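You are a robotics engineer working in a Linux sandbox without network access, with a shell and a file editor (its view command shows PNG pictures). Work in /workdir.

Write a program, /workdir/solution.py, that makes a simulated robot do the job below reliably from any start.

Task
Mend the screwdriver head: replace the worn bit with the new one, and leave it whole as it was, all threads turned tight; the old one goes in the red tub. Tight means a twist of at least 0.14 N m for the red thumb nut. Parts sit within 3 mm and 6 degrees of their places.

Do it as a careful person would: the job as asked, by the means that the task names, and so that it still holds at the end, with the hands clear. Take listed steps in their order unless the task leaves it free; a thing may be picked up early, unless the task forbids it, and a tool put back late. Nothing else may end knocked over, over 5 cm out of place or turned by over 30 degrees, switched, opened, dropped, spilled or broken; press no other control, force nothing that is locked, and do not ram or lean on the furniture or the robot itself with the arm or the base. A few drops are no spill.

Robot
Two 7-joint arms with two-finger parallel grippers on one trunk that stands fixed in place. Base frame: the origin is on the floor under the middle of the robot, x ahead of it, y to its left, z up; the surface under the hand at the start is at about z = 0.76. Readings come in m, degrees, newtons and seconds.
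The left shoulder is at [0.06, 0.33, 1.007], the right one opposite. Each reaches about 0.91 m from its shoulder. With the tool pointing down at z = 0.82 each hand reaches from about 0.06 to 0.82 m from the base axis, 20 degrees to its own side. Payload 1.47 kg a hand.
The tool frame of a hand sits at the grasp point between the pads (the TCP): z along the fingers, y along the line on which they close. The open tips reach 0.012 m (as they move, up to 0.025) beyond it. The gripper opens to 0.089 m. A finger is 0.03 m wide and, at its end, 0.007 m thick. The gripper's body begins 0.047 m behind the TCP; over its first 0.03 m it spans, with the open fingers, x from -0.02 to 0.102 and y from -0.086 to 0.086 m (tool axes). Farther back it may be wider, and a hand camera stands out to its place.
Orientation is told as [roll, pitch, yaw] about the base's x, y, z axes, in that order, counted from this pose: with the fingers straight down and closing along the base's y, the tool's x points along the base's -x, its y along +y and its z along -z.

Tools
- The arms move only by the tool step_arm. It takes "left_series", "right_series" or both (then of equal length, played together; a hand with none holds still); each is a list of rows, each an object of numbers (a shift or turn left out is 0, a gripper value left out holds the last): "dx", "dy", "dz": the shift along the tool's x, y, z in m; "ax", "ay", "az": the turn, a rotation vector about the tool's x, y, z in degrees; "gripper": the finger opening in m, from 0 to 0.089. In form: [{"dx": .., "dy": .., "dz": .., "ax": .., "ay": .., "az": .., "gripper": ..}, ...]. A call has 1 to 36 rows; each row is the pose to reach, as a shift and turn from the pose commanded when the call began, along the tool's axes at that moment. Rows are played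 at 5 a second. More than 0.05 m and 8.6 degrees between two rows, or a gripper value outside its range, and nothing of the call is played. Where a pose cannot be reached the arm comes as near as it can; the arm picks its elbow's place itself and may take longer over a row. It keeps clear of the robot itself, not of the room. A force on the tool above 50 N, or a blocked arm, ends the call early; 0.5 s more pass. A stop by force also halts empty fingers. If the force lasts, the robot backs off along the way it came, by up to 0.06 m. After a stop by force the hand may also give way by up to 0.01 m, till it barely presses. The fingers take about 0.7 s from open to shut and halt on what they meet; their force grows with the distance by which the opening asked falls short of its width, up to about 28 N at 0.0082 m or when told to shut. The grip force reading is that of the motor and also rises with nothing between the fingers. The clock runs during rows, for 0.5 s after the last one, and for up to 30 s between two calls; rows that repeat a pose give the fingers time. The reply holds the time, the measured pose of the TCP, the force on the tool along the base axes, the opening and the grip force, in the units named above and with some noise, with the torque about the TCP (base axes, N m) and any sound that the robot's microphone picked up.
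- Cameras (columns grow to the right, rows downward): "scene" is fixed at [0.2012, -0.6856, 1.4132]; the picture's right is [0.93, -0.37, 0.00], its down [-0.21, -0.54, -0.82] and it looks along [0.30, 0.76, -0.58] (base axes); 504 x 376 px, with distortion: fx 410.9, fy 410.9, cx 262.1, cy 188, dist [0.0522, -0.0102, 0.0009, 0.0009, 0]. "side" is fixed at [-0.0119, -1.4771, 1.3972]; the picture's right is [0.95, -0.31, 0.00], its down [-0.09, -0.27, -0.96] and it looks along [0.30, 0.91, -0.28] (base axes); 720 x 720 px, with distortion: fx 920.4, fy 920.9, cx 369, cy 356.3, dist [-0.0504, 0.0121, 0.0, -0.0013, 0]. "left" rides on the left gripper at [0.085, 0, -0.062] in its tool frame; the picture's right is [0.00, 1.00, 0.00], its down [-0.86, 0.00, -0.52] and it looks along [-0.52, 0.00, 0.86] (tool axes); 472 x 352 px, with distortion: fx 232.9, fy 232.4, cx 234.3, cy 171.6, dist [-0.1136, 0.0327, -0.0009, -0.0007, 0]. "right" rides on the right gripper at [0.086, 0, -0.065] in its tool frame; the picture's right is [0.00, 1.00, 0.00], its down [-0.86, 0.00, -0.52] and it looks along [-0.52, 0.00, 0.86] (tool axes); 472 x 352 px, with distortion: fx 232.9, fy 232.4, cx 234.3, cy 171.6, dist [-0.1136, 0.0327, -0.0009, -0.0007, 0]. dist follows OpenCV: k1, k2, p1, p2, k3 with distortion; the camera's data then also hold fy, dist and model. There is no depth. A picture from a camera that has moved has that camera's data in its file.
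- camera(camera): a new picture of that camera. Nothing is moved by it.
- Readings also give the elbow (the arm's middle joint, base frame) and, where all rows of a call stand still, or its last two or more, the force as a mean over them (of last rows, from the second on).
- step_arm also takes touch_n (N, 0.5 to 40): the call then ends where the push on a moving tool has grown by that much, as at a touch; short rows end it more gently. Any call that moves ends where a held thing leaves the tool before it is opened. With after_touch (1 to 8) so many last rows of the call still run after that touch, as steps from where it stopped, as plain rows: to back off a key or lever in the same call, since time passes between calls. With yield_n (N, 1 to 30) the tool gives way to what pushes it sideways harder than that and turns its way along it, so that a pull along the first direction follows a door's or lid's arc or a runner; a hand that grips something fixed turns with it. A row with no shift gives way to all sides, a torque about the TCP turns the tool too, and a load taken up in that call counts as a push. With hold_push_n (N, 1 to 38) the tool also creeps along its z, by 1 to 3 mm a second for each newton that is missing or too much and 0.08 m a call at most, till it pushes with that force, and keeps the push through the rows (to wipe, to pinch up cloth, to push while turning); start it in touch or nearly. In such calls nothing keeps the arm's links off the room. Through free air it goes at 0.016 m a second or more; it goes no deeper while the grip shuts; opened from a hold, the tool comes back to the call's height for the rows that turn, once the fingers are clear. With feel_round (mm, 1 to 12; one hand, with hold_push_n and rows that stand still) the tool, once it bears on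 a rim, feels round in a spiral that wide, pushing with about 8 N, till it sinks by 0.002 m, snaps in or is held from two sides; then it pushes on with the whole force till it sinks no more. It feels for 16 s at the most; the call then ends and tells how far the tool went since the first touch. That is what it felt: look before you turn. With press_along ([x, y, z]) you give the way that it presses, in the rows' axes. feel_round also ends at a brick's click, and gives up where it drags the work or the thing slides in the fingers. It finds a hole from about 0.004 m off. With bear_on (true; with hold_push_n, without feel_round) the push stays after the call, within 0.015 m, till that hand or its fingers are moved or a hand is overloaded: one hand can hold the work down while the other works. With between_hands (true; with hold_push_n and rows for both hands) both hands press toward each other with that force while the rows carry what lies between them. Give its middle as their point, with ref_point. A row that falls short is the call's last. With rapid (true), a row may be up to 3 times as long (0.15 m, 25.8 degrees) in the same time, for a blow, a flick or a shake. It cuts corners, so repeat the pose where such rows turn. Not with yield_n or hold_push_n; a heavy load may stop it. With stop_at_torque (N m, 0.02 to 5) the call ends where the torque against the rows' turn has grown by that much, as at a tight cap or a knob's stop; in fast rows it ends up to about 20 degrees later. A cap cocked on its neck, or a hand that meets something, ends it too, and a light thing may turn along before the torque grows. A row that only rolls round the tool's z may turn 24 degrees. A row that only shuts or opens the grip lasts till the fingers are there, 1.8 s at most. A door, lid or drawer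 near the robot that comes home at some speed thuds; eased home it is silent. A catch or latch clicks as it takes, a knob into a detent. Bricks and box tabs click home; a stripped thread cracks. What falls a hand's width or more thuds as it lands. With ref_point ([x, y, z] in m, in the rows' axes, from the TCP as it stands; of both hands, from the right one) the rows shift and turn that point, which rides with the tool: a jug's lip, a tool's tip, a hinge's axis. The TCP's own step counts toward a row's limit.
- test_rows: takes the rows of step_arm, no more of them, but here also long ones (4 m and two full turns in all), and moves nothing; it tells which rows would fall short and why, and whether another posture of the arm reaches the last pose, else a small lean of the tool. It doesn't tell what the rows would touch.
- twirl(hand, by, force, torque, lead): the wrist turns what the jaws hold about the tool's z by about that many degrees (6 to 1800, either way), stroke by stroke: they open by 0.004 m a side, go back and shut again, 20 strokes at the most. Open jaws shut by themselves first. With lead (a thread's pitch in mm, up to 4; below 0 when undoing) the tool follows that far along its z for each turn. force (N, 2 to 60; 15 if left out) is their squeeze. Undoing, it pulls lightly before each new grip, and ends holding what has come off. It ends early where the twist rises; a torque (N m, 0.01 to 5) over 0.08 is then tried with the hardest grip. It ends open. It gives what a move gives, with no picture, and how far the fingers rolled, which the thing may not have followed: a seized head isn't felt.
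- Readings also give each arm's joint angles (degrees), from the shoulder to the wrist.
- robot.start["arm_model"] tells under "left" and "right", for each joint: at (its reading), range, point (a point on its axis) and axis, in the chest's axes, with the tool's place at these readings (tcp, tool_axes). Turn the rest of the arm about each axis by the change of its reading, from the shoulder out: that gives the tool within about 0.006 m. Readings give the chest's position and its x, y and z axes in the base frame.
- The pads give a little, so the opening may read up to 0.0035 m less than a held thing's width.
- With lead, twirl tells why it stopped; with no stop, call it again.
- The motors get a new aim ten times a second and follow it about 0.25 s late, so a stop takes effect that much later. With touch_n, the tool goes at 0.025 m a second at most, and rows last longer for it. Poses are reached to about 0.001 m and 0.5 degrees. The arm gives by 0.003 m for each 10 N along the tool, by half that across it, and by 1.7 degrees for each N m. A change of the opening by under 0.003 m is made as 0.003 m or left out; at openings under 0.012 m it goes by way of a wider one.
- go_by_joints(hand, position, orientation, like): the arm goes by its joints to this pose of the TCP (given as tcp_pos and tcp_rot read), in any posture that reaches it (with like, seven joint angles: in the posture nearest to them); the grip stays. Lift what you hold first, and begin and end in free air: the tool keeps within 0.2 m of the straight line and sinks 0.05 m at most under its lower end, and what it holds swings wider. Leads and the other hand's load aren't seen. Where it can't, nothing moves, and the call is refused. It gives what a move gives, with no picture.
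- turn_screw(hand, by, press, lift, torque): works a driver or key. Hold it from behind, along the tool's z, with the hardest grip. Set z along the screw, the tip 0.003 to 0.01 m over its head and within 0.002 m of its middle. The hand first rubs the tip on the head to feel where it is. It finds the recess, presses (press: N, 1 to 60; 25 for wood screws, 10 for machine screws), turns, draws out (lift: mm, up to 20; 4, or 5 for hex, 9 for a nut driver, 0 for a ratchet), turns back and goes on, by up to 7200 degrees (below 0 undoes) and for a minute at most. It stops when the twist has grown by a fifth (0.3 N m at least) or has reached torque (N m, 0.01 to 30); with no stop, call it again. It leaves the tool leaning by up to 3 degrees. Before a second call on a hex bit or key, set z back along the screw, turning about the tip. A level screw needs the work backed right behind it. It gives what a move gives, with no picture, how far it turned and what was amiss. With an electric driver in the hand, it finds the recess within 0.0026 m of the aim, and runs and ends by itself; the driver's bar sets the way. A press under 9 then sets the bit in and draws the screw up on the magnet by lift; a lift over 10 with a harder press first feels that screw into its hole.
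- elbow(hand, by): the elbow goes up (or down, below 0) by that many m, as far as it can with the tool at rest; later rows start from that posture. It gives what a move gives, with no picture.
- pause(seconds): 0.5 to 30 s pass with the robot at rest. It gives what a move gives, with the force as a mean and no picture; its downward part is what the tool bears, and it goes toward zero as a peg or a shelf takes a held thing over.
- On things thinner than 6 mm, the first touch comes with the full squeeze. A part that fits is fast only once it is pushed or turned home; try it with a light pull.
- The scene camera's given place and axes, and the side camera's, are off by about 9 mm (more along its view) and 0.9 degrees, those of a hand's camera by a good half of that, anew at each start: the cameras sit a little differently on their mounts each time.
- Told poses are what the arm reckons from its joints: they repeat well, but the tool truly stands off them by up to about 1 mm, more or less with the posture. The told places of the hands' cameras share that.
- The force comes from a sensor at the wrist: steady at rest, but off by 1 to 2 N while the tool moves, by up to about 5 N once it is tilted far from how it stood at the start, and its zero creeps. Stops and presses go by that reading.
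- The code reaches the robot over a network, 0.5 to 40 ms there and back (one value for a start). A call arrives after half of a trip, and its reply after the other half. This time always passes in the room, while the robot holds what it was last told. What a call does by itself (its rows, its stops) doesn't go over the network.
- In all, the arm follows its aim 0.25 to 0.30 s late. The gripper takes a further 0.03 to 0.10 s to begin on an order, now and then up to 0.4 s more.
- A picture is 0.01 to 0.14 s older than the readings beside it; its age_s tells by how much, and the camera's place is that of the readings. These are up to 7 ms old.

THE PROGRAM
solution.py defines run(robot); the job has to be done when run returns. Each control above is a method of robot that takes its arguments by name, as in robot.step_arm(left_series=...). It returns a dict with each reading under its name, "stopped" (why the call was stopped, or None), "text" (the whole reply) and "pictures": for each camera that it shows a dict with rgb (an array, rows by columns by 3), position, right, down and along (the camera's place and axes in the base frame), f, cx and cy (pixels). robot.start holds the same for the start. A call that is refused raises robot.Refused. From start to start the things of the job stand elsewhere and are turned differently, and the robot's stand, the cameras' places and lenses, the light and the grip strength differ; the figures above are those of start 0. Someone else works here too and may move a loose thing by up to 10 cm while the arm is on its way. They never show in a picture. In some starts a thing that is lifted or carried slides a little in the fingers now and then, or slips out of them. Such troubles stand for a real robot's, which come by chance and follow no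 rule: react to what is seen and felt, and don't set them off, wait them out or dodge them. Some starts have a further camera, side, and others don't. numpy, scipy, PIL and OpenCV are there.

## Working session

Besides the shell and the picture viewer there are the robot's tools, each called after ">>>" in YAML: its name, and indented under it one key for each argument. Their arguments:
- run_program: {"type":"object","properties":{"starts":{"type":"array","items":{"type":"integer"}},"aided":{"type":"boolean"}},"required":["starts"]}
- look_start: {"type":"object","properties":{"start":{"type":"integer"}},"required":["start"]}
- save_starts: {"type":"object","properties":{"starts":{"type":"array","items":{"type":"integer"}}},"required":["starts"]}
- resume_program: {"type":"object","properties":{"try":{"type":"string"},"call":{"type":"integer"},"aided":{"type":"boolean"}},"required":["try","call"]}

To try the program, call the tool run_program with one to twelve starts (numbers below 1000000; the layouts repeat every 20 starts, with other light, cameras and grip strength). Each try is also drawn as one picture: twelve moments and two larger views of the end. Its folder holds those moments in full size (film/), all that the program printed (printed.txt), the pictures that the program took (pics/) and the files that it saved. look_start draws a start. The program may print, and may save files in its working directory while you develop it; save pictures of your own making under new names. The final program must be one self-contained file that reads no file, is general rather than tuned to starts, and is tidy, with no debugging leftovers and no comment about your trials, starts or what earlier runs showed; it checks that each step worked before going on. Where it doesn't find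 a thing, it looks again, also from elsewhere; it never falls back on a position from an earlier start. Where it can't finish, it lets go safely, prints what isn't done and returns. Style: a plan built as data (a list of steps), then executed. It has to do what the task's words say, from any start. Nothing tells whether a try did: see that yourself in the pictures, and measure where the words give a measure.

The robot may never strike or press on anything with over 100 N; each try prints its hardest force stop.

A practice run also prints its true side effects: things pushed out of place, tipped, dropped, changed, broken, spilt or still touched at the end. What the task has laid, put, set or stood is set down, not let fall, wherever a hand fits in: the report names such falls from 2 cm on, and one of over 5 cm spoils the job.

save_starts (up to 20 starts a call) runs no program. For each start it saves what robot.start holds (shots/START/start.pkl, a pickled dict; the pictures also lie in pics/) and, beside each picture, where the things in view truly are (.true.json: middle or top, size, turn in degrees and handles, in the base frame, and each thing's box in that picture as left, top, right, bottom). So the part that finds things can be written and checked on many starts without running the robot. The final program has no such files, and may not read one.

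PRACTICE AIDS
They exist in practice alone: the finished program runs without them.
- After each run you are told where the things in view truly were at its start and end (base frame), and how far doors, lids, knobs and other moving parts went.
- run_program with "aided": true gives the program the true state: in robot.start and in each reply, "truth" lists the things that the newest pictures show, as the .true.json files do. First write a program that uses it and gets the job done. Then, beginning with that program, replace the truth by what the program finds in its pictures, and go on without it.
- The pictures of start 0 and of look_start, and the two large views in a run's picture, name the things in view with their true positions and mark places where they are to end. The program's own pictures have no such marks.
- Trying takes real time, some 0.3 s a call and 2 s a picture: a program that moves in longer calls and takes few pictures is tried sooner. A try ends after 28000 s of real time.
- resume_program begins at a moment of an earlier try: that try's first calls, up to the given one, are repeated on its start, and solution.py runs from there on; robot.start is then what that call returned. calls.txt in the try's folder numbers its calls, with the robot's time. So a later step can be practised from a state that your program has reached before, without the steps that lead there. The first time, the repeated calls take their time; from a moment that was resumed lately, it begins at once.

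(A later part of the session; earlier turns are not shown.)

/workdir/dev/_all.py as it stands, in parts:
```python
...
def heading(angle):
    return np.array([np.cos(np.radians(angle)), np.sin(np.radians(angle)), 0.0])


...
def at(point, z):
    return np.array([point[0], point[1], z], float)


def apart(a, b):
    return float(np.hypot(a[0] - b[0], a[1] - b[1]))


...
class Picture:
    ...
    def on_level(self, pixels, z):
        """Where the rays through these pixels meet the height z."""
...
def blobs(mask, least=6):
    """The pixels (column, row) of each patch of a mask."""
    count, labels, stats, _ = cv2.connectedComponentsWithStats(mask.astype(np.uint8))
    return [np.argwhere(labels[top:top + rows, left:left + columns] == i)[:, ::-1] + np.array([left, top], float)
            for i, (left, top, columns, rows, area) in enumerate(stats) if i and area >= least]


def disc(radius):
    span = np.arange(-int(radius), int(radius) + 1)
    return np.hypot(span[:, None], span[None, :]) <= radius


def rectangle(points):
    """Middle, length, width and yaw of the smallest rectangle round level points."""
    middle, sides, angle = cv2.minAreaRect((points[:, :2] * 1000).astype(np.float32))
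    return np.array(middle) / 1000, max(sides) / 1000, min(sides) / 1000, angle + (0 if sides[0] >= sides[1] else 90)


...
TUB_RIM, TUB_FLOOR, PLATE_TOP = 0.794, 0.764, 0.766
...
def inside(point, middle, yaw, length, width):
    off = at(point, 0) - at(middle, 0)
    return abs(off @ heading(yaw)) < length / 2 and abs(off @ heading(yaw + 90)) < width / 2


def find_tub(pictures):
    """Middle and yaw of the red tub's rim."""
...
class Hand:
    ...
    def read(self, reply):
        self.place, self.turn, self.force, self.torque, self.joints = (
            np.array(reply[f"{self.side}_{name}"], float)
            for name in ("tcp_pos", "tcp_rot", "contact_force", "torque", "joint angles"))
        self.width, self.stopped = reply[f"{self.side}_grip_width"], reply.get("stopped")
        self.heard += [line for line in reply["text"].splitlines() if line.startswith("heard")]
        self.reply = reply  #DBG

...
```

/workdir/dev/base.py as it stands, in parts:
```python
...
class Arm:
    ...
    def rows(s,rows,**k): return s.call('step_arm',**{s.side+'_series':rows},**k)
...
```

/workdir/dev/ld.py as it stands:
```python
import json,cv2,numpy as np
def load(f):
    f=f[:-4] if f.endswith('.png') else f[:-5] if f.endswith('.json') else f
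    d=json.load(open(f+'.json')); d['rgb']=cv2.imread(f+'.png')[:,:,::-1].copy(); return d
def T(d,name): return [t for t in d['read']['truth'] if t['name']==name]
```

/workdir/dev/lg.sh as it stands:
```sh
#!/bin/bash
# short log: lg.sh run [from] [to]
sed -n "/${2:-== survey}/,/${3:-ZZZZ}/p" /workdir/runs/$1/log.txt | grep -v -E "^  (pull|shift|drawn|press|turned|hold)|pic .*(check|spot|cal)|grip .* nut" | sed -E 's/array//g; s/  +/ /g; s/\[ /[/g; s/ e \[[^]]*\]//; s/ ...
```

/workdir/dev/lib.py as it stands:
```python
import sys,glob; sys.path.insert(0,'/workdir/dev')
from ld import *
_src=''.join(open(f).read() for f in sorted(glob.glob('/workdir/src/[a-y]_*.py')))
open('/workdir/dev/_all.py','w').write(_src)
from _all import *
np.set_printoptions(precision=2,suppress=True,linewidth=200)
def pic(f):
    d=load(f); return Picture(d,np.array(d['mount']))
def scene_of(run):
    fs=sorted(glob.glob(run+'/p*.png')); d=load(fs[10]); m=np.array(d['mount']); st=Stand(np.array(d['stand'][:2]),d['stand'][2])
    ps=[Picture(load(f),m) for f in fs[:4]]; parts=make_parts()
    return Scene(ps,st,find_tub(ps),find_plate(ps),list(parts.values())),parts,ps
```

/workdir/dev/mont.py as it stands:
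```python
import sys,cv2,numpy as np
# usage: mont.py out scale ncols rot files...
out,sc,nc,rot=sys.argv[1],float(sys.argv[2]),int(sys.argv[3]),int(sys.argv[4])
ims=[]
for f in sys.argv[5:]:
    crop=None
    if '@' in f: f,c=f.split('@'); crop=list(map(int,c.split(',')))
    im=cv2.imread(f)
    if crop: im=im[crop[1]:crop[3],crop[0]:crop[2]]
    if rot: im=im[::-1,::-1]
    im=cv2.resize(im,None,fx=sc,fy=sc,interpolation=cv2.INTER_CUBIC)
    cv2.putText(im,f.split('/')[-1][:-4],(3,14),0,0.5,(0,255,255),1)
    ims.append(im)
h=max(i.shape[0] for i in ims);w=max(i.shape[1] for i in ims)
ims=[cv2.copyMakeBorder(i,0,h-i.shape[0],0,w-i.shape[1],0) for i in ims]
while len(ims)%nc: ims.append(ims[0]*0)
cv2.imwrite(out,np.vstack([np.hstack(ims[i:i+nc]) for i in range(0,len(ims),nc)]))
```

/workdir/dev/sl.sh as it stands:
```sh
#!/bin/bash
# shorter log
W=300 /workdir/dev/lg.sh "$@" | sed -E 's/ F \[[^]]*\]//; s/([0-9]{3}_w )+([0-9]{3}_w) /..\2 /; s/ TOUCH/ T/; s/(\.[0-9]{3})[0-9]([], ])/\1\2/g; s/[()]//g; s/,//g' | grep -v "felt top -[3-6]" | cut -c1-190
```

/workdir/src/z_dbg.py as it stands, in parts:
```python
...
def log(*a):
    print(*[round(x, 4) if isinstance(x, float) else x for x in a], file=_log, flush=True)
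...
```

>>> run_program:
  starts: [0,2,5,8,12,15]
  aided: true

```text
start 0: the program ran to its end; ended at 1064 s after 780 calls; force stops 0; side effects: head bit worn was dropped, not set down; picture: runs/028_start0/film.png
truly, at the start (base frame, m): service stand middle [0.567, -0.022, 0.83], turned -67.0 degrees; new bit middle [0.466, -0.333, 0.8], turned -76.0 degrees; brass barrel middle [0.567, -0.022, 0.848], turned -67.0 degrees; nose yoke middle [0.559, -0.026, 0.897], turned -67.0 degrees; red thumb nut middle [0.551, 0.014, 0.891], turned -67.0 degrees; red thumb nut middle [0.583, -0.059, 0.891], turned -67.0 degrees; head scrap top [0.416, 0.181, 0.764], turned -111.0 degrees; red tub middle [0.416, 0.181, 0.777], turned -111.0 degrees; green bit stand middle [0.466, -0.333, 0.769], turned -76.0 degrees; module holder middle [0.574, 0.348, 0.775], turned -84.0 degrees
truly, at the end (base frame, m): service stand middle [0.565, -0.023, 0.83], turned -67.0 degrees; new bit middle [0.424, 0.013, 0.794], turned -122.0 degrees; return spring middle [0.402, -0.154, 0.769], turned -54.0 degrees; brass barrel middle [0.477, -0.172, 0.785], turned 77.0 degrees; nose yoke middle [0.616, -0.21, 0.784], turned -139.0 degrees; black collar middle [0.358, -0.027, 0.771], turned -66.0 degrees; red thumb nut middle [0.414, 0.026, 0.766], turned -55.0 degrees; red thumb nut middle [0.416, -0.079, 0.766], turned -56.0 degrees; worn bit middle [0.334, 0.138, 0.794], turned -108.0 degrees; head scrap top [0.416, 0.181, 0.764], turned -111.0 degrees; screwdriver head leaflet middle [0.804, -0.055, 0.893], turned -84.0 degrees; round sticker middle [0.672, -0.155, 0.76], turned -17.0 degrees; tape strip middle [0.63, -0.222, 0.76], turned -87.0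 degrees; red tub middle [0.416, 0.181, 0.777], turned -111.0 degrees; green bit stand middle [0.466, -0.333, 0.769], turned -76.0 degrees
truly, parts that move: vibration dial turns from -110 (shut) to 110 (open) degrees: -0 at the start, -0 to -0 on the way, -0 at the end; screwdriver trigger turns from 0 (shut) to 3 (open) degrees: -0 at the start, -0 to -0 on the way, -0 at the end; screwdriver direction switch slides from -4 (shut) to 4 (open) mm: -4 at the start, -4 to -4 on the way, -4 at the end; separator door turns from 0 (shut) to 110 (open) degrees: 0 at the start, 0 to 0 on the way, 0 at the end; tester power switch turns from -24 (shut) to 24 (open) degrees: -24 at the start, -24 to -24 on the way, -24 at the end; manual feed button slides from 0 (shut) to 2 (open) mm: -0 at the start, -0 to -0 on the way, -0 at the end; test button slides from 0 (shut) to 2 (open) mm: -0 at the start, -0 to -0 on the way, -0 at the end
t835 worn bit : the worn bit is nowhere to be seen
FAILED ('scrap', 'worn bit')
t914 new bit : there is no room to take the new bit
t965 new bit : there is no room to take the new bit
t1012 new bit : there is no room to take the new bit
t1059 new bit : there is no room to take the new bit
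FAILED ('fit', 'new bit')

start 2: the program ran to its end; ended at 1249 s after 897 calls; force stops 0; side effects: none; picture: runs/028_start2/film.png
truly, at the start (base frame, m): service stand middle [0.451, -0.238, 0.83], turned -65.0 degrees; new bit middle [0.397, -0.403, 0.8], turned -123.0 degrees; brass barrel middle [0.451, -0.238, 0.848], turned -65.0 degrees; nose yoke middle [0.443, -0.242, 0.897], turned -65.0 degrees; red thumb nut middle [0.434, -0.202, 0.891], turned -65.0 degrees; red thumb nut middle [0.468, -0.275, 0.891], turned -65.0 degrees; head scrap top [0.434, 0.128, 0.764], turned -68.0 degrees; red tub middle [0.434, 0.128, 0.777], turned -68.0 degrees; green bit stand middle [0.397, -0.403, 0.769], turned -123.0 degrees; screwdriver head leaflet middle [0.738, -0.16, 0.893], turned -91.0 degrees; separator door middle [0.654, -0.666, 0.974], turned to 0.0 degrees (shut 0.0, open 110.0); round sticker middle [0.622, -0.247, 0.76], turned -21.0 degrees; module holder middle [0.557, 0.263, 0.775], turned -88.0 degrees; vibration dial middle [0.646, -0.733, 1.068], turned to -0.0 degrees (shut -110.0, open 110.0)
truly, at the end (base frame, m): 
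truly, parts that move: separator door turns from 0 (shut) to 110 (open) degrees: 0 at the start, 0 to 0 on the way, 0 at the end; vibration dial turns from -110 (shut) to 110 (open) degrees: -0 at the start, -0 to -0 on the way, -0 at the end; test button slides from 0 (shut) to 2 (open) mm: -0 at the start, -0 to -0 on the way, -0 at the end; tester power switch turns from -24 (shut) to 24 (open) degrees: -24 at the start, -24 to -24 on the way, -24 at the end; screwdriver trigger turns from 0 (shut) to 3 (open) degrees: -0 at the start, -0 to -0 on the way, -0 at the end; screwdriver direction switch slides from -4 (shut) to 4 (open) mm: -4 at the start, -4 to -4 on the way, -4 at the end; tester lid turns from 0 (shut) to 105 (open) degrees: 105 at the start, 105 to 105 on the way, 105 at the end; belt speed dial turns from -100 (shut) to 100 (open) degrees: 0 at the start, 0 to 0 on the way, 0 at the end
t192 first nut : there is no room to feel the first nut
t287 second nut : the part slipped in the fingers
t584 yoke : the yoke is nowhere to be seen
FAILED ('take_off', 'yoke')
t1101 new bit : there is no room to take the new bit
t1148 new bit : there is no room to take the new bit
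t1196 new bit : there is no room to take the new bit
t1244 new bit : there is no room to take the new bit
FAILED ('fit', 'new bit')

start 5: the program ran to its end; ended at 1393 s after 861 calls; force stops 0; side effects: head bit worn is still touched; picture: runs/028_start5/film.png
truly, at the start (base frame, m): service stand middle [0.595, -0.089, 0.83], turned -59.0 degrees; new bit middle [0.597, -0.378, 0.8], turned -120.0 degrees; brass barrel middle [0.595, -0.089, 0.848], turned -59.0 degrees; nose yoke middle [0.588, -0.093, 0.897], turned -59.0 degrees; red thumb nut middle [0.574, -0.055, 0.891], turned -59.0 degrees; red thumb nut middle [0.616, -0.123, 0.891], turned -59.0 degrees; head scrap top [0.472, 0.174, 0.764], turned -96.0 degrees; red tub middle [0.472, 0.174, 0.777], turned -96.0 degrees
truly, at the end (base frame, m): service stand middle [0.595, -0.089, 0.83], turned -58.0 degrees; new bit middle [0.608, -0.033, 0.81], turned -94.0 degrees; return spring middle [0.578, -0.071, 0.832], turned -57.0 degrees; brass barrel middle [0.432, -0.151, 0.785], turned -64.0 degrees; nose yoke middle [0.418, 0.0, 0.784], turned 13.0 degrees; black collar middle [0.425, -0.252, 0.771], turned -87.0 degrees; red thumb nut middle [0.507, -0.223, 0.766], turned -23.0 degrees; red thumb nut middle [0.709, -0.133, 0.766], turned -40.0 degrees; worn bit middle [0.596, -0.089, 0.859], turned -167.0 degrees; head scrap top [0.472, 0.174, 0.764], turned -96.0 degrees; round sticker middle [0.729, -0.177, 0.76], turned -13.0 degrees; tape strip middle [0.691, -0.247, 0.76], turned -84.0 degrees; screwdriver head leaflet middle [0.861, -0.071, 0.893], turned -85.0 degrees; green bit stand middle [0.595, -0.371, 0.769], turned -118.0 degrees; red tub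 middle [0.472, 0.174, 0.777], turned -96.0 degrees; torn foam tray middle [0.804, -0.389, 0.767], turned -87.0 degrees
truly, parts that move: screwdriver trigger turns from 0 (shut) to 3 (open) degrees: -0 at the start, -0 to -0 on the way, -0 at the end; screwdriver direction switch slides from -4 (shut) to 4 (open) mm: -4 at the start, -4 to -4 on the way, -4 at the end; separator door turns from 0 (shut) to 110 (open) degrees: 0 at the start, 0 to 0 on the way, 0 at the end; manual feed button slides from 0 (shut) to 2 (open) mm: -0 at the start, -0 to -0 on the way, -0 at the end; tester power switch turns from -24 (shut) to 24 (open) degrees: -24 at the start, -24 to -24 on the way, -24 at the end; test button slides from 0 (shut) to 2 (open) mm: -0 at the start, -0 to -0 on the way, -0 at the end
t185 first nut : there is no room to take the first nut
t291 second nut : the arm fell short of its aim
t1110 spring : the spring is nowhere to be seen
FAILED ('take_off', 'spring')
t1352 new bit : the arm fell short of its aim

start 8: the program ran to its end; ended at 867 s after 586 calls; force stops 0; side effects: head bit is still touched; picture: runs/028_start8/film.png
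truly, at the start (base frame, m): service stand middle [0.422, -0.099, 0.83], turned -46.0 degrees; new bit middle [0.435, -0.45, 0.8], turned -73.0 degrees; brass barrel middle [0.422, -0.099, 0.848], turned -46.0 degrees; nose yoke middle [0.416, -0.105, 0.897], turned -46.0 degrees; red thumb nut middle [0.394, -0.071, 0.891], turned -46.0 degrees; red thumb nut middle [0.45, -0.128, 0.891], turned -46.0 degrees; head scrap top [0.464, 0.128, 0.764], turned -91.0 degrees; tape strip middle [0.568, -0.346, 0.76], turned -93.0 degrees; red tub middle [0.464, 0.128, 0.777], turned -91.0 degrees; round sticker middle [0.617, -0.284, 0.76], turned -22.0 degrees; green bit stand middle [0.435, -0.45, 0.769], turned -73.0 degrees; screwdriver head leaflet middle [0.759, -0.208, 0.893], turned -95.0 degrees; module holder middle [0.569, 0.227, 0.775], turned -89.0 degrees
truly, at the end (base frame, m): service stand middle [0.421, -0.1, 0.83], turned -46.0 degrees; new bit middle [0.421, -0.1, 0.859], turned 106.0 degrees; return spring middle [0.357, 0.047, 0.769], turned 3.0 degrees; brass barrel middle [0.501, -0.292, 0.785], turned -9.0 degrees; nose yoke middle [0.366, -0.302, 0.784], turned -23.0 degrees; black collar middle [0.294, 0.0, 0.771], turned 10.0 degrees; red thumb nut middle [0.505, -0.245, 0.766], turned -136.0 degrees; red thumb nut middle [0.582, -0.106, 0.766], turned 29.0 degrees; worn bit middle [0.465, 0.125, 0.767], turned 1.0 degrees; head scrap top [0.464, 0.128, 0.764], turned -91.0 degrees; red tub middle [0.464, 0.128, 0.777], turned -91.0 degrees; round sticker middle [0.617, -0.284, 0.76], turned -22.0 degrees; tape strip middle [0.568, -0.346, 0.76], turned -93.0 degrees; screwdriver head leaflet middle [0.759, -0.208, 0.893], turned -95.0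 degrees; green bit stand middle [0.435, -0.45, 0.769], turned -73.0 degrees; module holder middle [0.569, 0.227, 0.775], turned -89.0 degrees
truly, parts that move: tester power switch turns from -24 (shut) to 24 (open) degrees: -24 at the start, -24 to -24 on the way, -24 at the end; test button slides from 0 (shut) to 2 (open) mm: -0 at the start, -0 to -0 on the way, -0 at the end; separator door turns from 0 (shut) to 110 (open) degrees: 0 at the start, 0 to 0 on the way, 0 at the end; screwdriver trigger turns from 0 (shut) to 3 (open) degrees: -0 at the start, -0 to -0 on the way, -0 at the end; screwdriver direction switch slides from -4 (shut) to 4 (open) mm: -4 at the start, -4 to -4 on the way, -4 at the end
t757 worn bit : the arm fell short of its aim

start 12: the program ran to its end; ended at 978 s after 683 calls; force stops 0; side effects: none; picture: runs/028_start12/film.png
truly, at the start (base frame, m): service stand middle [0.615, 0.001, 0.83], turned -76.0 degrees; new bit middle [0.614, -0.249, 0.8], turned -52.0 degrees; brass barrel middle [0.615, 0.001, 0.848], turned -76.0 degrees; nose yoke middle [0.607, -0.001, 0.897], turned -76.0 degrees; red thumb nut middle [0.606, 0.039, 0.891], turned -76.0 degrees; red thumb nut middle [0.625, -0.038, 0.891], turned -76.0 degrees; head scrap top [0.498, 0.32, 0.764], turned -70.0 degrees
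truly, at the end (base frame, m): service stand middle [0.614, 0.0, 0.83], turned -76.0 degrees; new bit middle [0.643, 0.025, 0.81], turned -38.0 degrees; return spring middle [0.655, -0.035, 0.785], turned -76.0 degrees; brass barrel middle [0.391, -0.004, 0.785], turned -46.0 degrees; nose yoke middle [0.447, -0.221, 0.784], turned -135.0 degrees; black collar middle [0.413, -0.115, 0.771], turned -74.0 degrees; red thumb nut middle [0.465, -0.058, 0.766], turned -79.0 degrees; red thumb nut middle [0.51, -0.121, 0.766], turned -76.0 degrees; worn bit middle [0.507, 0.3, 0.767], turned 22.0 degrees; head scrap top [0.498, 0.32, 0.764], turned -70.0 degrees; tape strip middle [0.708, -0.121, 0.76], turned -85.0 degrees; screwdriver head leaflet middle [0.857, 0.046, 0.893], turned -78.0 degrees; round sticker middle [0.747, -0.052, 0.76], turned -14.0 degrees; green bit stand middle [0.614, -0.249, 0.769], turned -52.0 degrees
truly, parts that move: screwdriver trigger turns from 0 (shut) to 3 (open) degrees: -0 at the start, -0 to -0 on the way, -0 at the end; separator door turns from 0 (shut) to 110 (open) degrees: 0 at the start, 0 to 0 on the way, 0 at the end; screwdriver direction switch slides from -4 (shut) to 4 (open) mm: -4 at the start, -4 to -4 on the way, -4 at the end; vibration dial turns from -110 (shut) to 110 (open) degrees: -0 at the start, -0 to -0 on the way, -0 at the end; feeder power switch turns from -24 (shut) to 24 (open) degrees: 24 at the start, 24 to 24 on the way, 24 at the end; test button slides from 0 (shut) to 2 (open) mm: -0 at the start, -0 to -0 on the way, -0 at the end
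t234 second nut : the arm fell short of its aim
t454 spring : there is no room to take the spring
t638 worn bit : the fingers did not close on the worn bit
t724 worn bit : the part slipped in the fingers
t810 new bit : there is no room to take the new bit
t864 new bit : there is no room to take the new bit
t926 new bit : there is no room to take the new bit
t973 new bit : there is no room to take the new bit
FAILED ('fit', 'new bit')

start 15: the program ran to its end; ended at 908 s after 642 calls; force stops 0; side effects: head bit is still touched; head bit worn was dropped, not set down; picture: runs/028_start15/film.png
truly, at the start (base frame, m): service stand middle [0.432, -0.219, 0.83], turned -104.0 degrees; new bit middle [0.441, -0.461, 0.8], turned -105.0 degrees; brass barrel middle [0.432, -0.219, 0.848], turned -104.0 degrees; nose yoke middle [0.423, -0.217, 0.897], turned -104.0 degrees; red thumb nut middle [0.442, -0.18, 0.891], turned -104.0 degrees; red thumb nut middle [0.422, -0.258, 0.891], turned -104.0 degrees; head scrap top [0.42, 0.105, 0.764], turned -97.0 degrees; green bit stand middle [0.441, -0.461, 0.769], turned -105.0 degrees; separator door middle [0.669, -0.691, 0.974], turned to 0.0 degrees (shut 0.0, open 110.0); vibration dial middle [0.659, -0.758, 1.068], turned to -0.0 degrees (shut -110.0, open 110.0); red tub middle [0.42, 0.105, 0.777], turned -97.0 degrees; tape strip middle [0.591, -0.335, 0.76], turned -91.0 degrees; clear screw tube middle [0.553, -0.709, 0.823]; screwdriver trigger middle [0.492, -0.713, 0.803], turned to -0.0 degrees (shut 0.0, open 3.0); auto-feed screwdriver middle [0.533, -0.662, 0.782], turned -141.0 degrees; screwdriver direction switch middle [0.442, -0.748, 0.8], slid to -0.004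 (shut -0.004, open 0.004)
truly, at the end (base frame, m): service stand middle [0.432, -0.219, 0.83], turned -105.0 degrees; new bit middle [0.432, -0.219, 0.859], turned -150.0 degrees; return spring middle [0.282, -0.157, 0.769], turned -82.0 degrees; brass barrel middle [0.306, -0.466, 0.785], turned -160.0 degrees; nose yoke middle [0.32, -0.044, 0.784], turned -104.0 degrees; black collar middle [0.471, -0.254, 0.787], turned -108.0 degrees; red thumb nut middle [0.38, -0.282, 0.782], turned -89.0 degrees; red thumb nut middle [0.368, -0.367, 0.766], turned -119.0 degrees; worn bit middle [0.391, -0.468, 0.794], turned -154.0 degrees; head scrap top [0.42, 0.105, 0.764], turned -97.0 degrees; tape strip middle [0.591, -0.335, 0.76], turned -91.0 degrees; round sticker middle [0.638, -0.272, 0.76], turned -21.0 degrees; green bit stand middle [0.441, -0.461, 0.769], turned -105.0 degrees; screwdriver head leaflet middle [0.729, -0.186, 0.893], turned -89.0 degrees; red tub middle [0.42, 0.105, 0.777], turned -97.0 degrees; torn foam tray middle [0.684, -0.491, 0.767], turned -94.0 degrees
truly, parts that move: separator door turns from 0 (shut) to 110 (open) degrees: 0 at the start, 0 to 0 on the way, 0 at the end; vibration dial turns from -110 (shut) to 110 (open) degrees: -0 at the start, -0 to -0 on the way, -0 at the end; screwdriver trigger turns from 0 (shut) to 3 (open) degrees: -0 at the start, -0 to -0 on the way, -0 at the end; screwdriver direction switch slides from -4 (shut) to 4 (open) mm: -4 at the start, -4 to -4 on the way, -4 at the end; tester power switch turns from -24 (shut) to 24 (open) degrees: -24 at the start, -24 to -24 on the way, -24 at the end; test button slides from 0 (shut) to 2 (open) mm: -0 at the start, -0 to -0 on the way,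 -0 at the end; tester spring pins slides from 0 (shut) to 5 (open) mm: -0 at the start, -0 to -0 on the way, -0 at the end; tester lid turns from 0 (shut) to 105 (open) degrees: 105 at the start, 105 to 105 on the way, 105 at the end
t295 second nut : there is no room to take the second nut
solution.py:632: RuntimeWarning: invalid value encountered in divide
  bore_up.debug = inner / outer  #DBG
solution.py:633: RuntimeWarning: invalid value encountered in divide
  return np.mean(inner / outer) < 0.62
t663 collar : there is no room to take the collar
t859 worn bit : the worn bit is nowhere to be seen
FAILED ('scrap', 'worn bit')
```

```bash
cd /workdir && grep -h -B2 "fell short" runs/028_*/log.txt | grep -v "^--" | sed -E 's/ e \[[^]]*\] F \[[^]]*\] Tz \S+//; s/array//g' | cut -c1-330; for r in 0 2 5 8 12 15; do echo "### $r"; dev/sl.sh 028_start$r | grep "OPENED\|seen" | sed -E 's/at \[[^]]*\] -> //; s/\.*[0-9]{3}_[a-z]+ //g; s/ seen //' | grep -v " None true\| \[\] true" | awk '/OPENED/{c=0; print; next} c<1{print; c++}' | paste - - | cut -c1-190; done
```

```text
  hold [ 0.1901  0.     21.3716] 0.0
  drawn t231 [0.6056, 0.0396, 0.9387] [-0.1, -0.1, 9.0] w 0.0216
  TROUBLE the arm fell short of its aim t234 [0.5985, 0.0906, 0.9903] [0.0, -0.2, 9.0] w 0.0216 right hand out of reach, approached as far as the arm can: row 2 (row 2: the arm is stretched; short by 0.011 m and 0.0 degrees)
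  OPENED on second nut plate [ 0.5827 -0.418 ]
  TROUBLE the part slipped (staged) t283 [0.5827, -0.4189, 0.9895] [0.1, 0.0, 3.0] w 0.0341 heard: thud
  TROUBLE the arm fell short of its aim t291 [0.4513, -0.1905, 1.0802] [0.1, 0.0, 53.8] w 0.012
  shift 0.0003
  sunk new bit -3.4 t1347 [0.5732, -0.1021, 0.86] [-0.6, 61.8, -150.4] w 0.0041 stopped in row 3: TOUCH
  TROUBLE the arm fell short of its aim t1352 [0.5842, -0.0956, 0.9889] [-0.2, 31.0, 165.7] w 0.0 right hand out of reach, approached as far as the arm can: row 8 (row 8: joint 1, 6 at its end (1 is at the shoulder); short by 0.003 m and 8.0 degrees)
  hold [ 3.8679  0.     26.0012] -25.035
  drawn t753 [0.4264, -0.094, 0.9025] [-0.1, -25.0, -135.0] w 0.004
  TROUBLE the arm fell short of its aim t757 [0.4396, 0.0924, 0.9901] [-0.1, -24.9, -134.9] w 0.004 right hand out of reach, approached as far as the arm can: row 6 (row 6: the arm is stretched; short by 0.027 m and 0.0 degrees)
### 0
 OPENED on barrel base [0.608 0.006 ]	barrel [0.631 0.052 0.772] [0.9  0.43 0. ] 0.0 0.92 true [0.628 0.052 0.772] 116.0 90
 OPENED on spring free [0.579 -0.144]	spring [0.579 -0.143 0.769] [0. 0. 1.] 0.0 0.89 true [0.579 -0.144 0.769] -67.0 0
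 OPENED on collar part [0.44 0.029]	collar [0.438 0.028 0.771 ] [0. 0. 1.] 0.0 0.76 true [0.439 0.03 0.771] -65.0 0
 OPENED on worn bit tub [0.329 0.144]	 TROUBLE the worn bit is nowhere to bet835 [0.529 -0.442 0.999] [0.3 30.8 97.5] w 0.0887
 OPENED on new bit part [0.423 0.013 ]	new bit [0.528 -0.034 0.774] [-0.3  0.89 -0.35] 0.0 0.64 true [0.424 0.013 0.794] -122.0 0
### 2
 OPENED on first nut part [0.498 -0.184]	first nut [0.493 -0.172  0.766 ] [0. 0. 1.] 0.0 0.86 true [0.493 -0.173 0.77] -112.0 45
 OPENED on yoke part [0.364 -0.077]	 TROUBLE the yoke is nowhere to bet584 [0.529 -0.442 1.000] [0.1 30.8 97.4] w 0.0885
 OPENED on barrel plate [0.425 -0.429]	barrel [0.453 -0.453 0.772] [-0.82 0.57 0. ] 0.0 0.93 true [0.454 -0.453 0.772] -125.0 90
 OPENED on collar tub [0.439 0.080]	collar [0.445  0.087 0.773] [0.2  0.98 0. ] 0.0 0.76 true None None None
 OPENED on new bit base [0.435 -0.177]	new bit [0.416 -0.262 0.774] [0.45 -0.82 -0.35] 0.0 0.5 true None None None
### 5
 OPENED on first nut free [0.709 -0.132 ]	first nut [0.709  -0.132 0.766 ] [0. 0. 1.] 0.0 0.9 true [0.709 -0.133 0.766] -40.0 0
 OPENED on second nut plate [0.582 -0.418 ]	second nut [0.580 -0.421 0.766 ] [0. 0. 1.] 0.0 0.82 true [0.58 -0.422 0.766] -52.0 0
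 OPENED on spring base [0.578 -0.070]	 TROUBLE the spring is nowhere to bet1110 [0.625 -0.293 0.850] [0.2 0.0 -60.3] w 0.0883
 OPENED on worn bit plate [0.563 -0.382]	new bit [0.595 -0.370 0.8 ] [0. 0. 1.] 0.0 0.0 true [0.595 -0.371 0.8] -119.0 0
 OPENED on new bit base [0.605 -0.032]	new bit [0.473 -0.331  0.763] [-0.91 0.41 0. ] 0.0 0.65 true [0.608 -0.033 0.81] -94.0 0
### 8
 OPENED on first nut base [0.383 -0.073]	first nut [0.299 -0.296 0.770] [0.95 0.32 0. ] 0.0 0.85 true [0.3 -0.295 0.77] 97.0 90
 OPENED on yoke part [0.539 -0.195 ]	yoke [0.569 -0.160 0.784 ] [0. 0. 1.] -50.3 0.0 true [0.563 -0.165 0.784] -50.0 0
 OPENED on barrel plate [0.379 -0.464]	barrel [0.378 -0.465 0.785] [0. 0. 1.] 0.0 0.91 true [0.378 -0.465 0.785] -46.0 0
 OPENED on spring part [0.536 -0.295]	spring [0.536 -0.295 0.769] [0. 0. 1.] 0.0 0.89 true [0.537 -0.295 0.769] -48.0 0
### 12
 OPENED on barrel plate [0.646 -0.211]	barrel [0.646 -0.211 0.785 ] [0. 0. 1.] 0.0 0.89 true [0.646 -0.212 0.785] -75.0 0
 OPENED on spring base [0.656 -0.033]	spring [0.656 -0.035  0.785] [0. 0. 1.] 0.0 0.9 true [0.656 -0.034 0.785] -76.0 0
 OPENED on worn bit part [0.679 -0.063]	worn bit [0.708 -0.037 0.774] [0.79 0.51 -0.35] 0.0 0.7 true [0.711 -0.036 0.77] -63.0 106
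 OPENED on new bit base [0.645 0.031]	new bit [0.578 -0.017 0.774] [0.32 -0.88 -0.35] 0.0 0.67 true [0.643 0.025 0.81] -38.0 0
### 15
 OPENED on second nut free [0.379 -0.282]	second nut [0.377  -0.279 0.766 ] [0. 0. 1.] 0.0 0.72 true [0.38 -0.282 0.782] -89.0 0
 OPENED on yoke base [0.425 -0.213]	yoke [0.291 -0.178 0.784] [0. 0. 1.] -100.3 0.0 true [0.283 -0.176 0.784] -100.0 0
 OPENED on barrel base [0.403 -0.185]	barrel [0.398 -0.189 0.801 ] [0. 0. 1.] 0.0 0.79 true [0.404 -0.186 0.801] -102.0 0
 OPENED on collar base [0.47 -0.253]	collar [0.469 -0.253  0.787 ] [0. 0. 1.] 0.0 0.89 true [0.471 -0.254 0.787] -108.0 0
 OPENED on worn bit plate [0.392 -0.460]	 TROUBLE the worn bit is nowhere to bet859 [0.456 0.237 1.000] [0.0 31.2 -158.7] w 0.0888
```

```bash
cd /workdir && dev/sl.sh 028_start5 | grep -A3 "OPENED on worn" | cut -c1-150; grep -A6 "OPENED on worn" runs/028_start5/log.txt | grep pic; dev/sl.sh 028_start2 | sed -n '/OPENED on first/,/nowhere/p' | grep -v "pull\|grip" | cut -c1-150
```

```text
 OPENED on worn bit plate [0.563 -0.382]
 TROUBLE the part slipped staged t1179 [0.562 -0.382 0.990] [0.2 -24.8 119.9] w 0.016 heard: thud
..158_w == fit new bit t1189 [25.1 27.7 22.9 86.8 11.6 42.8 -44.6]
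159_c 160_c  seen new bit at [0.595 -0.370] -> [0.595 -0.370 0.8 ] [0. 0. 1.] 0.0 0.0 true [0.595 -0.371 0.8] -119.0 0
  pic p157_wide
  pic p158_wide
  pic p159_close
  pic p160_close
 OPENED on first nut part [0.498 -0.184]
 TROUBLE the part slipped staged t137 [0.498 -0.184 0.989] [0.0 0.0 -17.3] w 0.033 heard: thud
013_a 014_a 015_a 016_a 017_a 018_a 019_a 020_a 021_a 022_a 023_c 024_c  seen first nut at [0.492 -0.174] -> [0.493 -0.172  0.766 ] [0. 0. 1.] 0.0 0.8
 TROUBLE there is no room to feel the first nut t192 [0.492 -0.174 0.959] [0.1 -0.1 -90.0] w 0.0889
== take_off second nut t195 [11.9 -2.7 7.6 116.1 0.8 66.7 -70.7]
 TROUBLE the part slipped in the fingers t287 [0.381 -0.094 0.796] [-0.2 0.0 6.4] w 0.0 
028_a 029_a 030_a 031_a 032_a 033_a 034_a 035_a 036_a 037_a 038_c 039_c  seen second nut at [0.382 -0.096] -> [0.380 -0.094 0.766 ] [0. 0. 1.] 0.0 0.9
 boss -0.2 t356 [0.380 -0.095 0.797] [-0.2 0.0 -120.0] w 0.015 T
 down second nut -0.2 t379 [0.381 -0.094 0.786] [0.0 0.1 -23.6] w 0.021 T
== take_off yoke t383 [9.9 -16.1 24.1 128.1 7.1 66.7 -126.1]
 OPENED on yoke part [0.364 -0.077]
 TROUBLE the part slipped staged t403 [0.363 -0.077 0.989] [0.0 0.0 -155.5] w 0.028 heard: thud
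043_a 044_a 045_a 046_a 047_a 048_a 049_a 050_a 051_a 052_a 053_c 054_c  seen yoke at [0.326 -0.095] -> None true [0.298 -0.093 0.771] -81.0 132
 seen yoke at [0.326 -0.095] -> None true [0.298 -0.093 0.771] -81.0 132
..058_w 059_c 060_c  seen yoke at [0.4 -0.222] -> None true [0.298 -0.093 0.771] -81.0 132
 seen yoke at [0.4 -0.222] -> None true [0.298 -0.093 0.771] -81.0 132
..062_w 063_c 064_c  seen yoke at [0.504 -0.233] -> None true [0.298 -0.093 0.771] -81.0 132
 seen yoke at [0.504 -0.233] -> None true [0.298 -0.093 0.771] -81.0 132
..072_w 073_c 074_c  seen yoke at [0.441 -0.311] -> None true [0.298 -0.093 0.771] -81.0 132
 seen yoke at [0.441 -0.311] -> None true [0.298 -0.093 0.771] -81.0 132
 seen yoke at [0.781 0.048] -> [] true [0.298 -0.093 0.771] -81.0 132
 seen yoke at [0.781 0.048] -> None true [0.298 -0.093 0.771] -81.0 132
..076_w 077_c 078_c  seen yoke at [0.475 -0.200] -> None true [0.298 -0.093 0.771] -81.0 132
 seen yoke at [0.475 -0.200] -> None true [0.298 -0.093 0.771] -81.0 132
079_c 080_c  seen yoke at [0.501 -0.256] -> None true [0.298 -0.093 0.771] -81.0 132
 seen yoke at [0.501 -0.256] -> None true [0.298 -0.093 0.771] -81.0 132
..082_w 083_c 084_c  seen yoke at [0.316 -0.077] -> None true [0.298 -0.093 0.771] -81.0 132
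 seen yoke at [0.316 -0.077] -> None true [0.298 -0.093 0.771] -81.0 132
..087_w  TROUBLE the yoke is nowhere to be seen t584 [0.529 -0.442 1.000] [0.1 30.8 97.4] w 0.0885
```

```bash
cd /workdir/dev && python3 mont.py /tmp/m.png 1 3 0 ../runs/028_start5/p157*.png@0,0,472,250 ../runs/028_start5/p158*.png@0,0,472,250 2>/dev/null; f(){ ls ../runs/$1/p$2*.png; }; python3 mont.py /tmp/m.png 1 3 0 $(f 028_start5 157)@0,0,472,250 $(f 028_start5 158)@0,0,472,250 $(f 028_start2 023)@0,0,472,250 $(f 028_start2 053)@0,0,472,250 $(f 028_start2 054)@0,0,472,250 $(f 028_start2 083)@0,0,472,250
```

```text
(no output)
```

View /tmp/m.png

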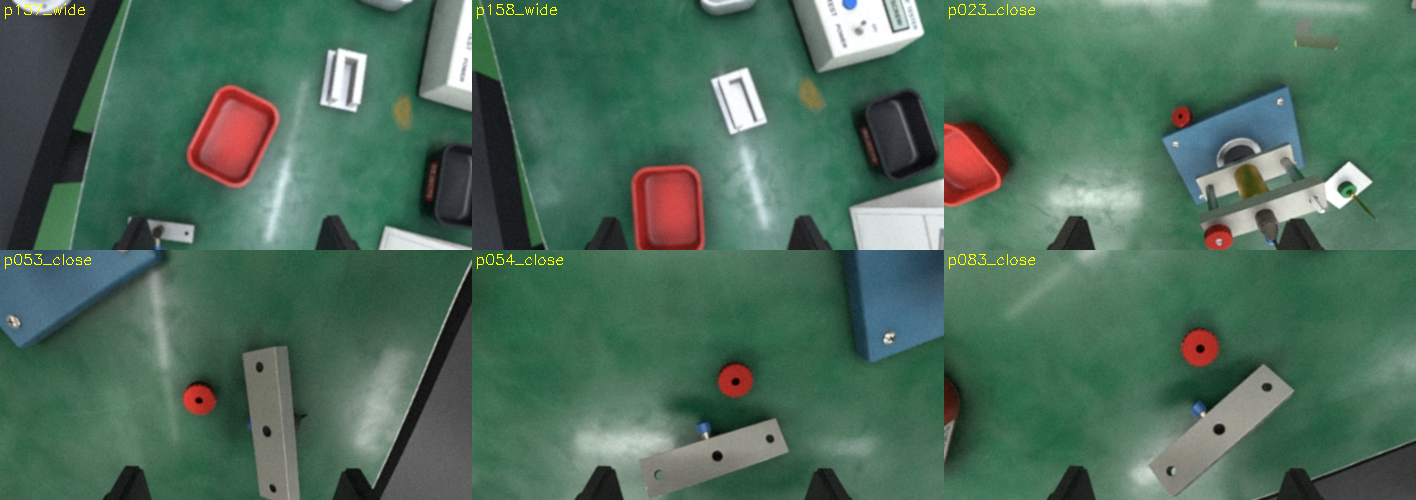

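```bash
cd /workdir/dev && cat > t28.py <<'E'
from lib import *
import json,random
random.seed(1); rows=[]
for run in sorted(glob.glob('/workdir/runs/02[3478]_start*')):
    L=open(run+'/log.txt').read().split('\n'); full=False; n={False:0,True:0}
    for l in L:
        if l.startswith('  in tub'): full=True
        if l.startswith('  pic') and ('wide' in l or 'again' in l) and n[full]<5:
            f=run+'/'+l.split()[1]+'.png'; p=pic(f); t=find_tub([p])
            if not t or apart(t[0],p.place)>0.2: continue
            n[full]+=1
            ground = cv2.morphologyEx(p.r, cv2.MORPH_CLOSE, disc(5).astype(np.uint8)); got=[]
            for blob in blobs((p.r < 0.8 * ground) & (ground > 90), 25):
                centre, length, width, yaw = rectangle(p.on_level(blob, TUB_FLOOR + 0.003))
                if length > 0.035 and width < 0.015 and inside(centre, *t, 0.12, 0.09):
                    ix=tuple(blob.T[::-1].astype(int)); off=at(centre,0)-at(t[0],0)
                    sat=(p.r-p.g)/(p.r+p.g); sg=cv2.morphologyEx(sat, cv2.MORPH_CLOSE, disc(5).astype(np.uint8))
                    got.append((abs(off@heading(t[1]))*1000,abs(off@heading(t[1]+90))*1000,length*1000,np.median(sat[ix]/sg[ix]),np.median((p.g-p.b)[ix])))
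            rows.append((full,f[-27:-4],got))
import pickle; pickle.dump(rows,open('/tmp/tub.pkl','wb'))
for full in (False,True):
    g=np.array([x for r in rows if r[0]==full for x in r[2] if not full or (x[0]<30 and x[1]<25)]); print(full,sum(r[0]==full for r in rows),len(g)); print(np.percentile(g,[0,5,50,95,100],axis=0).T)
print([(r[1],np.round(x,2)) for r in rows if not r[0] for x in r[2] if x[0]<52 and x[1]<37])
print([r[1] for r in rows if r[0] and not any(x[0]<30 and x[1]<25 for x in r[2])])
E
python3 t28.py | cut -c1-1500
```

```text
False 110 65
[[  0.21   1.63  15.78  57.19  57.5 ]
 [  0.61  10.97  39.4   41.48  41.93]
 [ 35.34  36.17  61.81 106.67 112.64]
 [  0.64   1.     1.     1.     1.  ]
 [  0.93   1.75   4.22  10.25  17.71]]
True 45 45
[[ 0.06  0.18  1.14  3.41  9.67]
 [ 0.    0.04  0.95  8.23  8.72]
 [56.38 57.52 63.05 66.25 66.91]
 [ 0.85  0.86  0.9   0.97  1.  ]
 [ 3.1   4.87  9.63 14.34 16.45]]
[('s/023_start35/p001_wide', array([44.31, 34.99, 36.25,  1.  ,  9.5 ])), ('s/023_start35/p002_wide', array([  2.08,  35.99, 110.77,   1.  ,   8.65])), ('ns/023_start9/p001_wide', array([49.23, 34.64, 35.34,  1.  ,  7.16])), ('s/024_start13/p040_wide', array([49.91,  7.61, 36.81,  0.64, 14.36])), ('s/024_start17/p001_wide', array([50.84, 25.53, 42.32,  1.  ,  2.14])), ('s/027_start42/p001_wide', array([43.76, 36.54, 36.21,  1.  ,  9.24])), ('s/027_start44/p027_wide', array([49.83, 24.43, 61.81,  0.67, 17.71])), ('s/027_start49/p001_wide', array([50.41, 29.14, 37.47,  1.  ,  6.11])), ('s/028_start0/p038_again', array([46.42, 34.18, 36.15,  1.  ,  3.31])), ('/028_start15/p016_again', array([30.67, 36.86, 58.46,  1.  ,  3.71])), ('ns/028_start5/p002_wide', array([ 11.67,  36.64, 104.85,   1.  ,   1.15]))]
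[]
```

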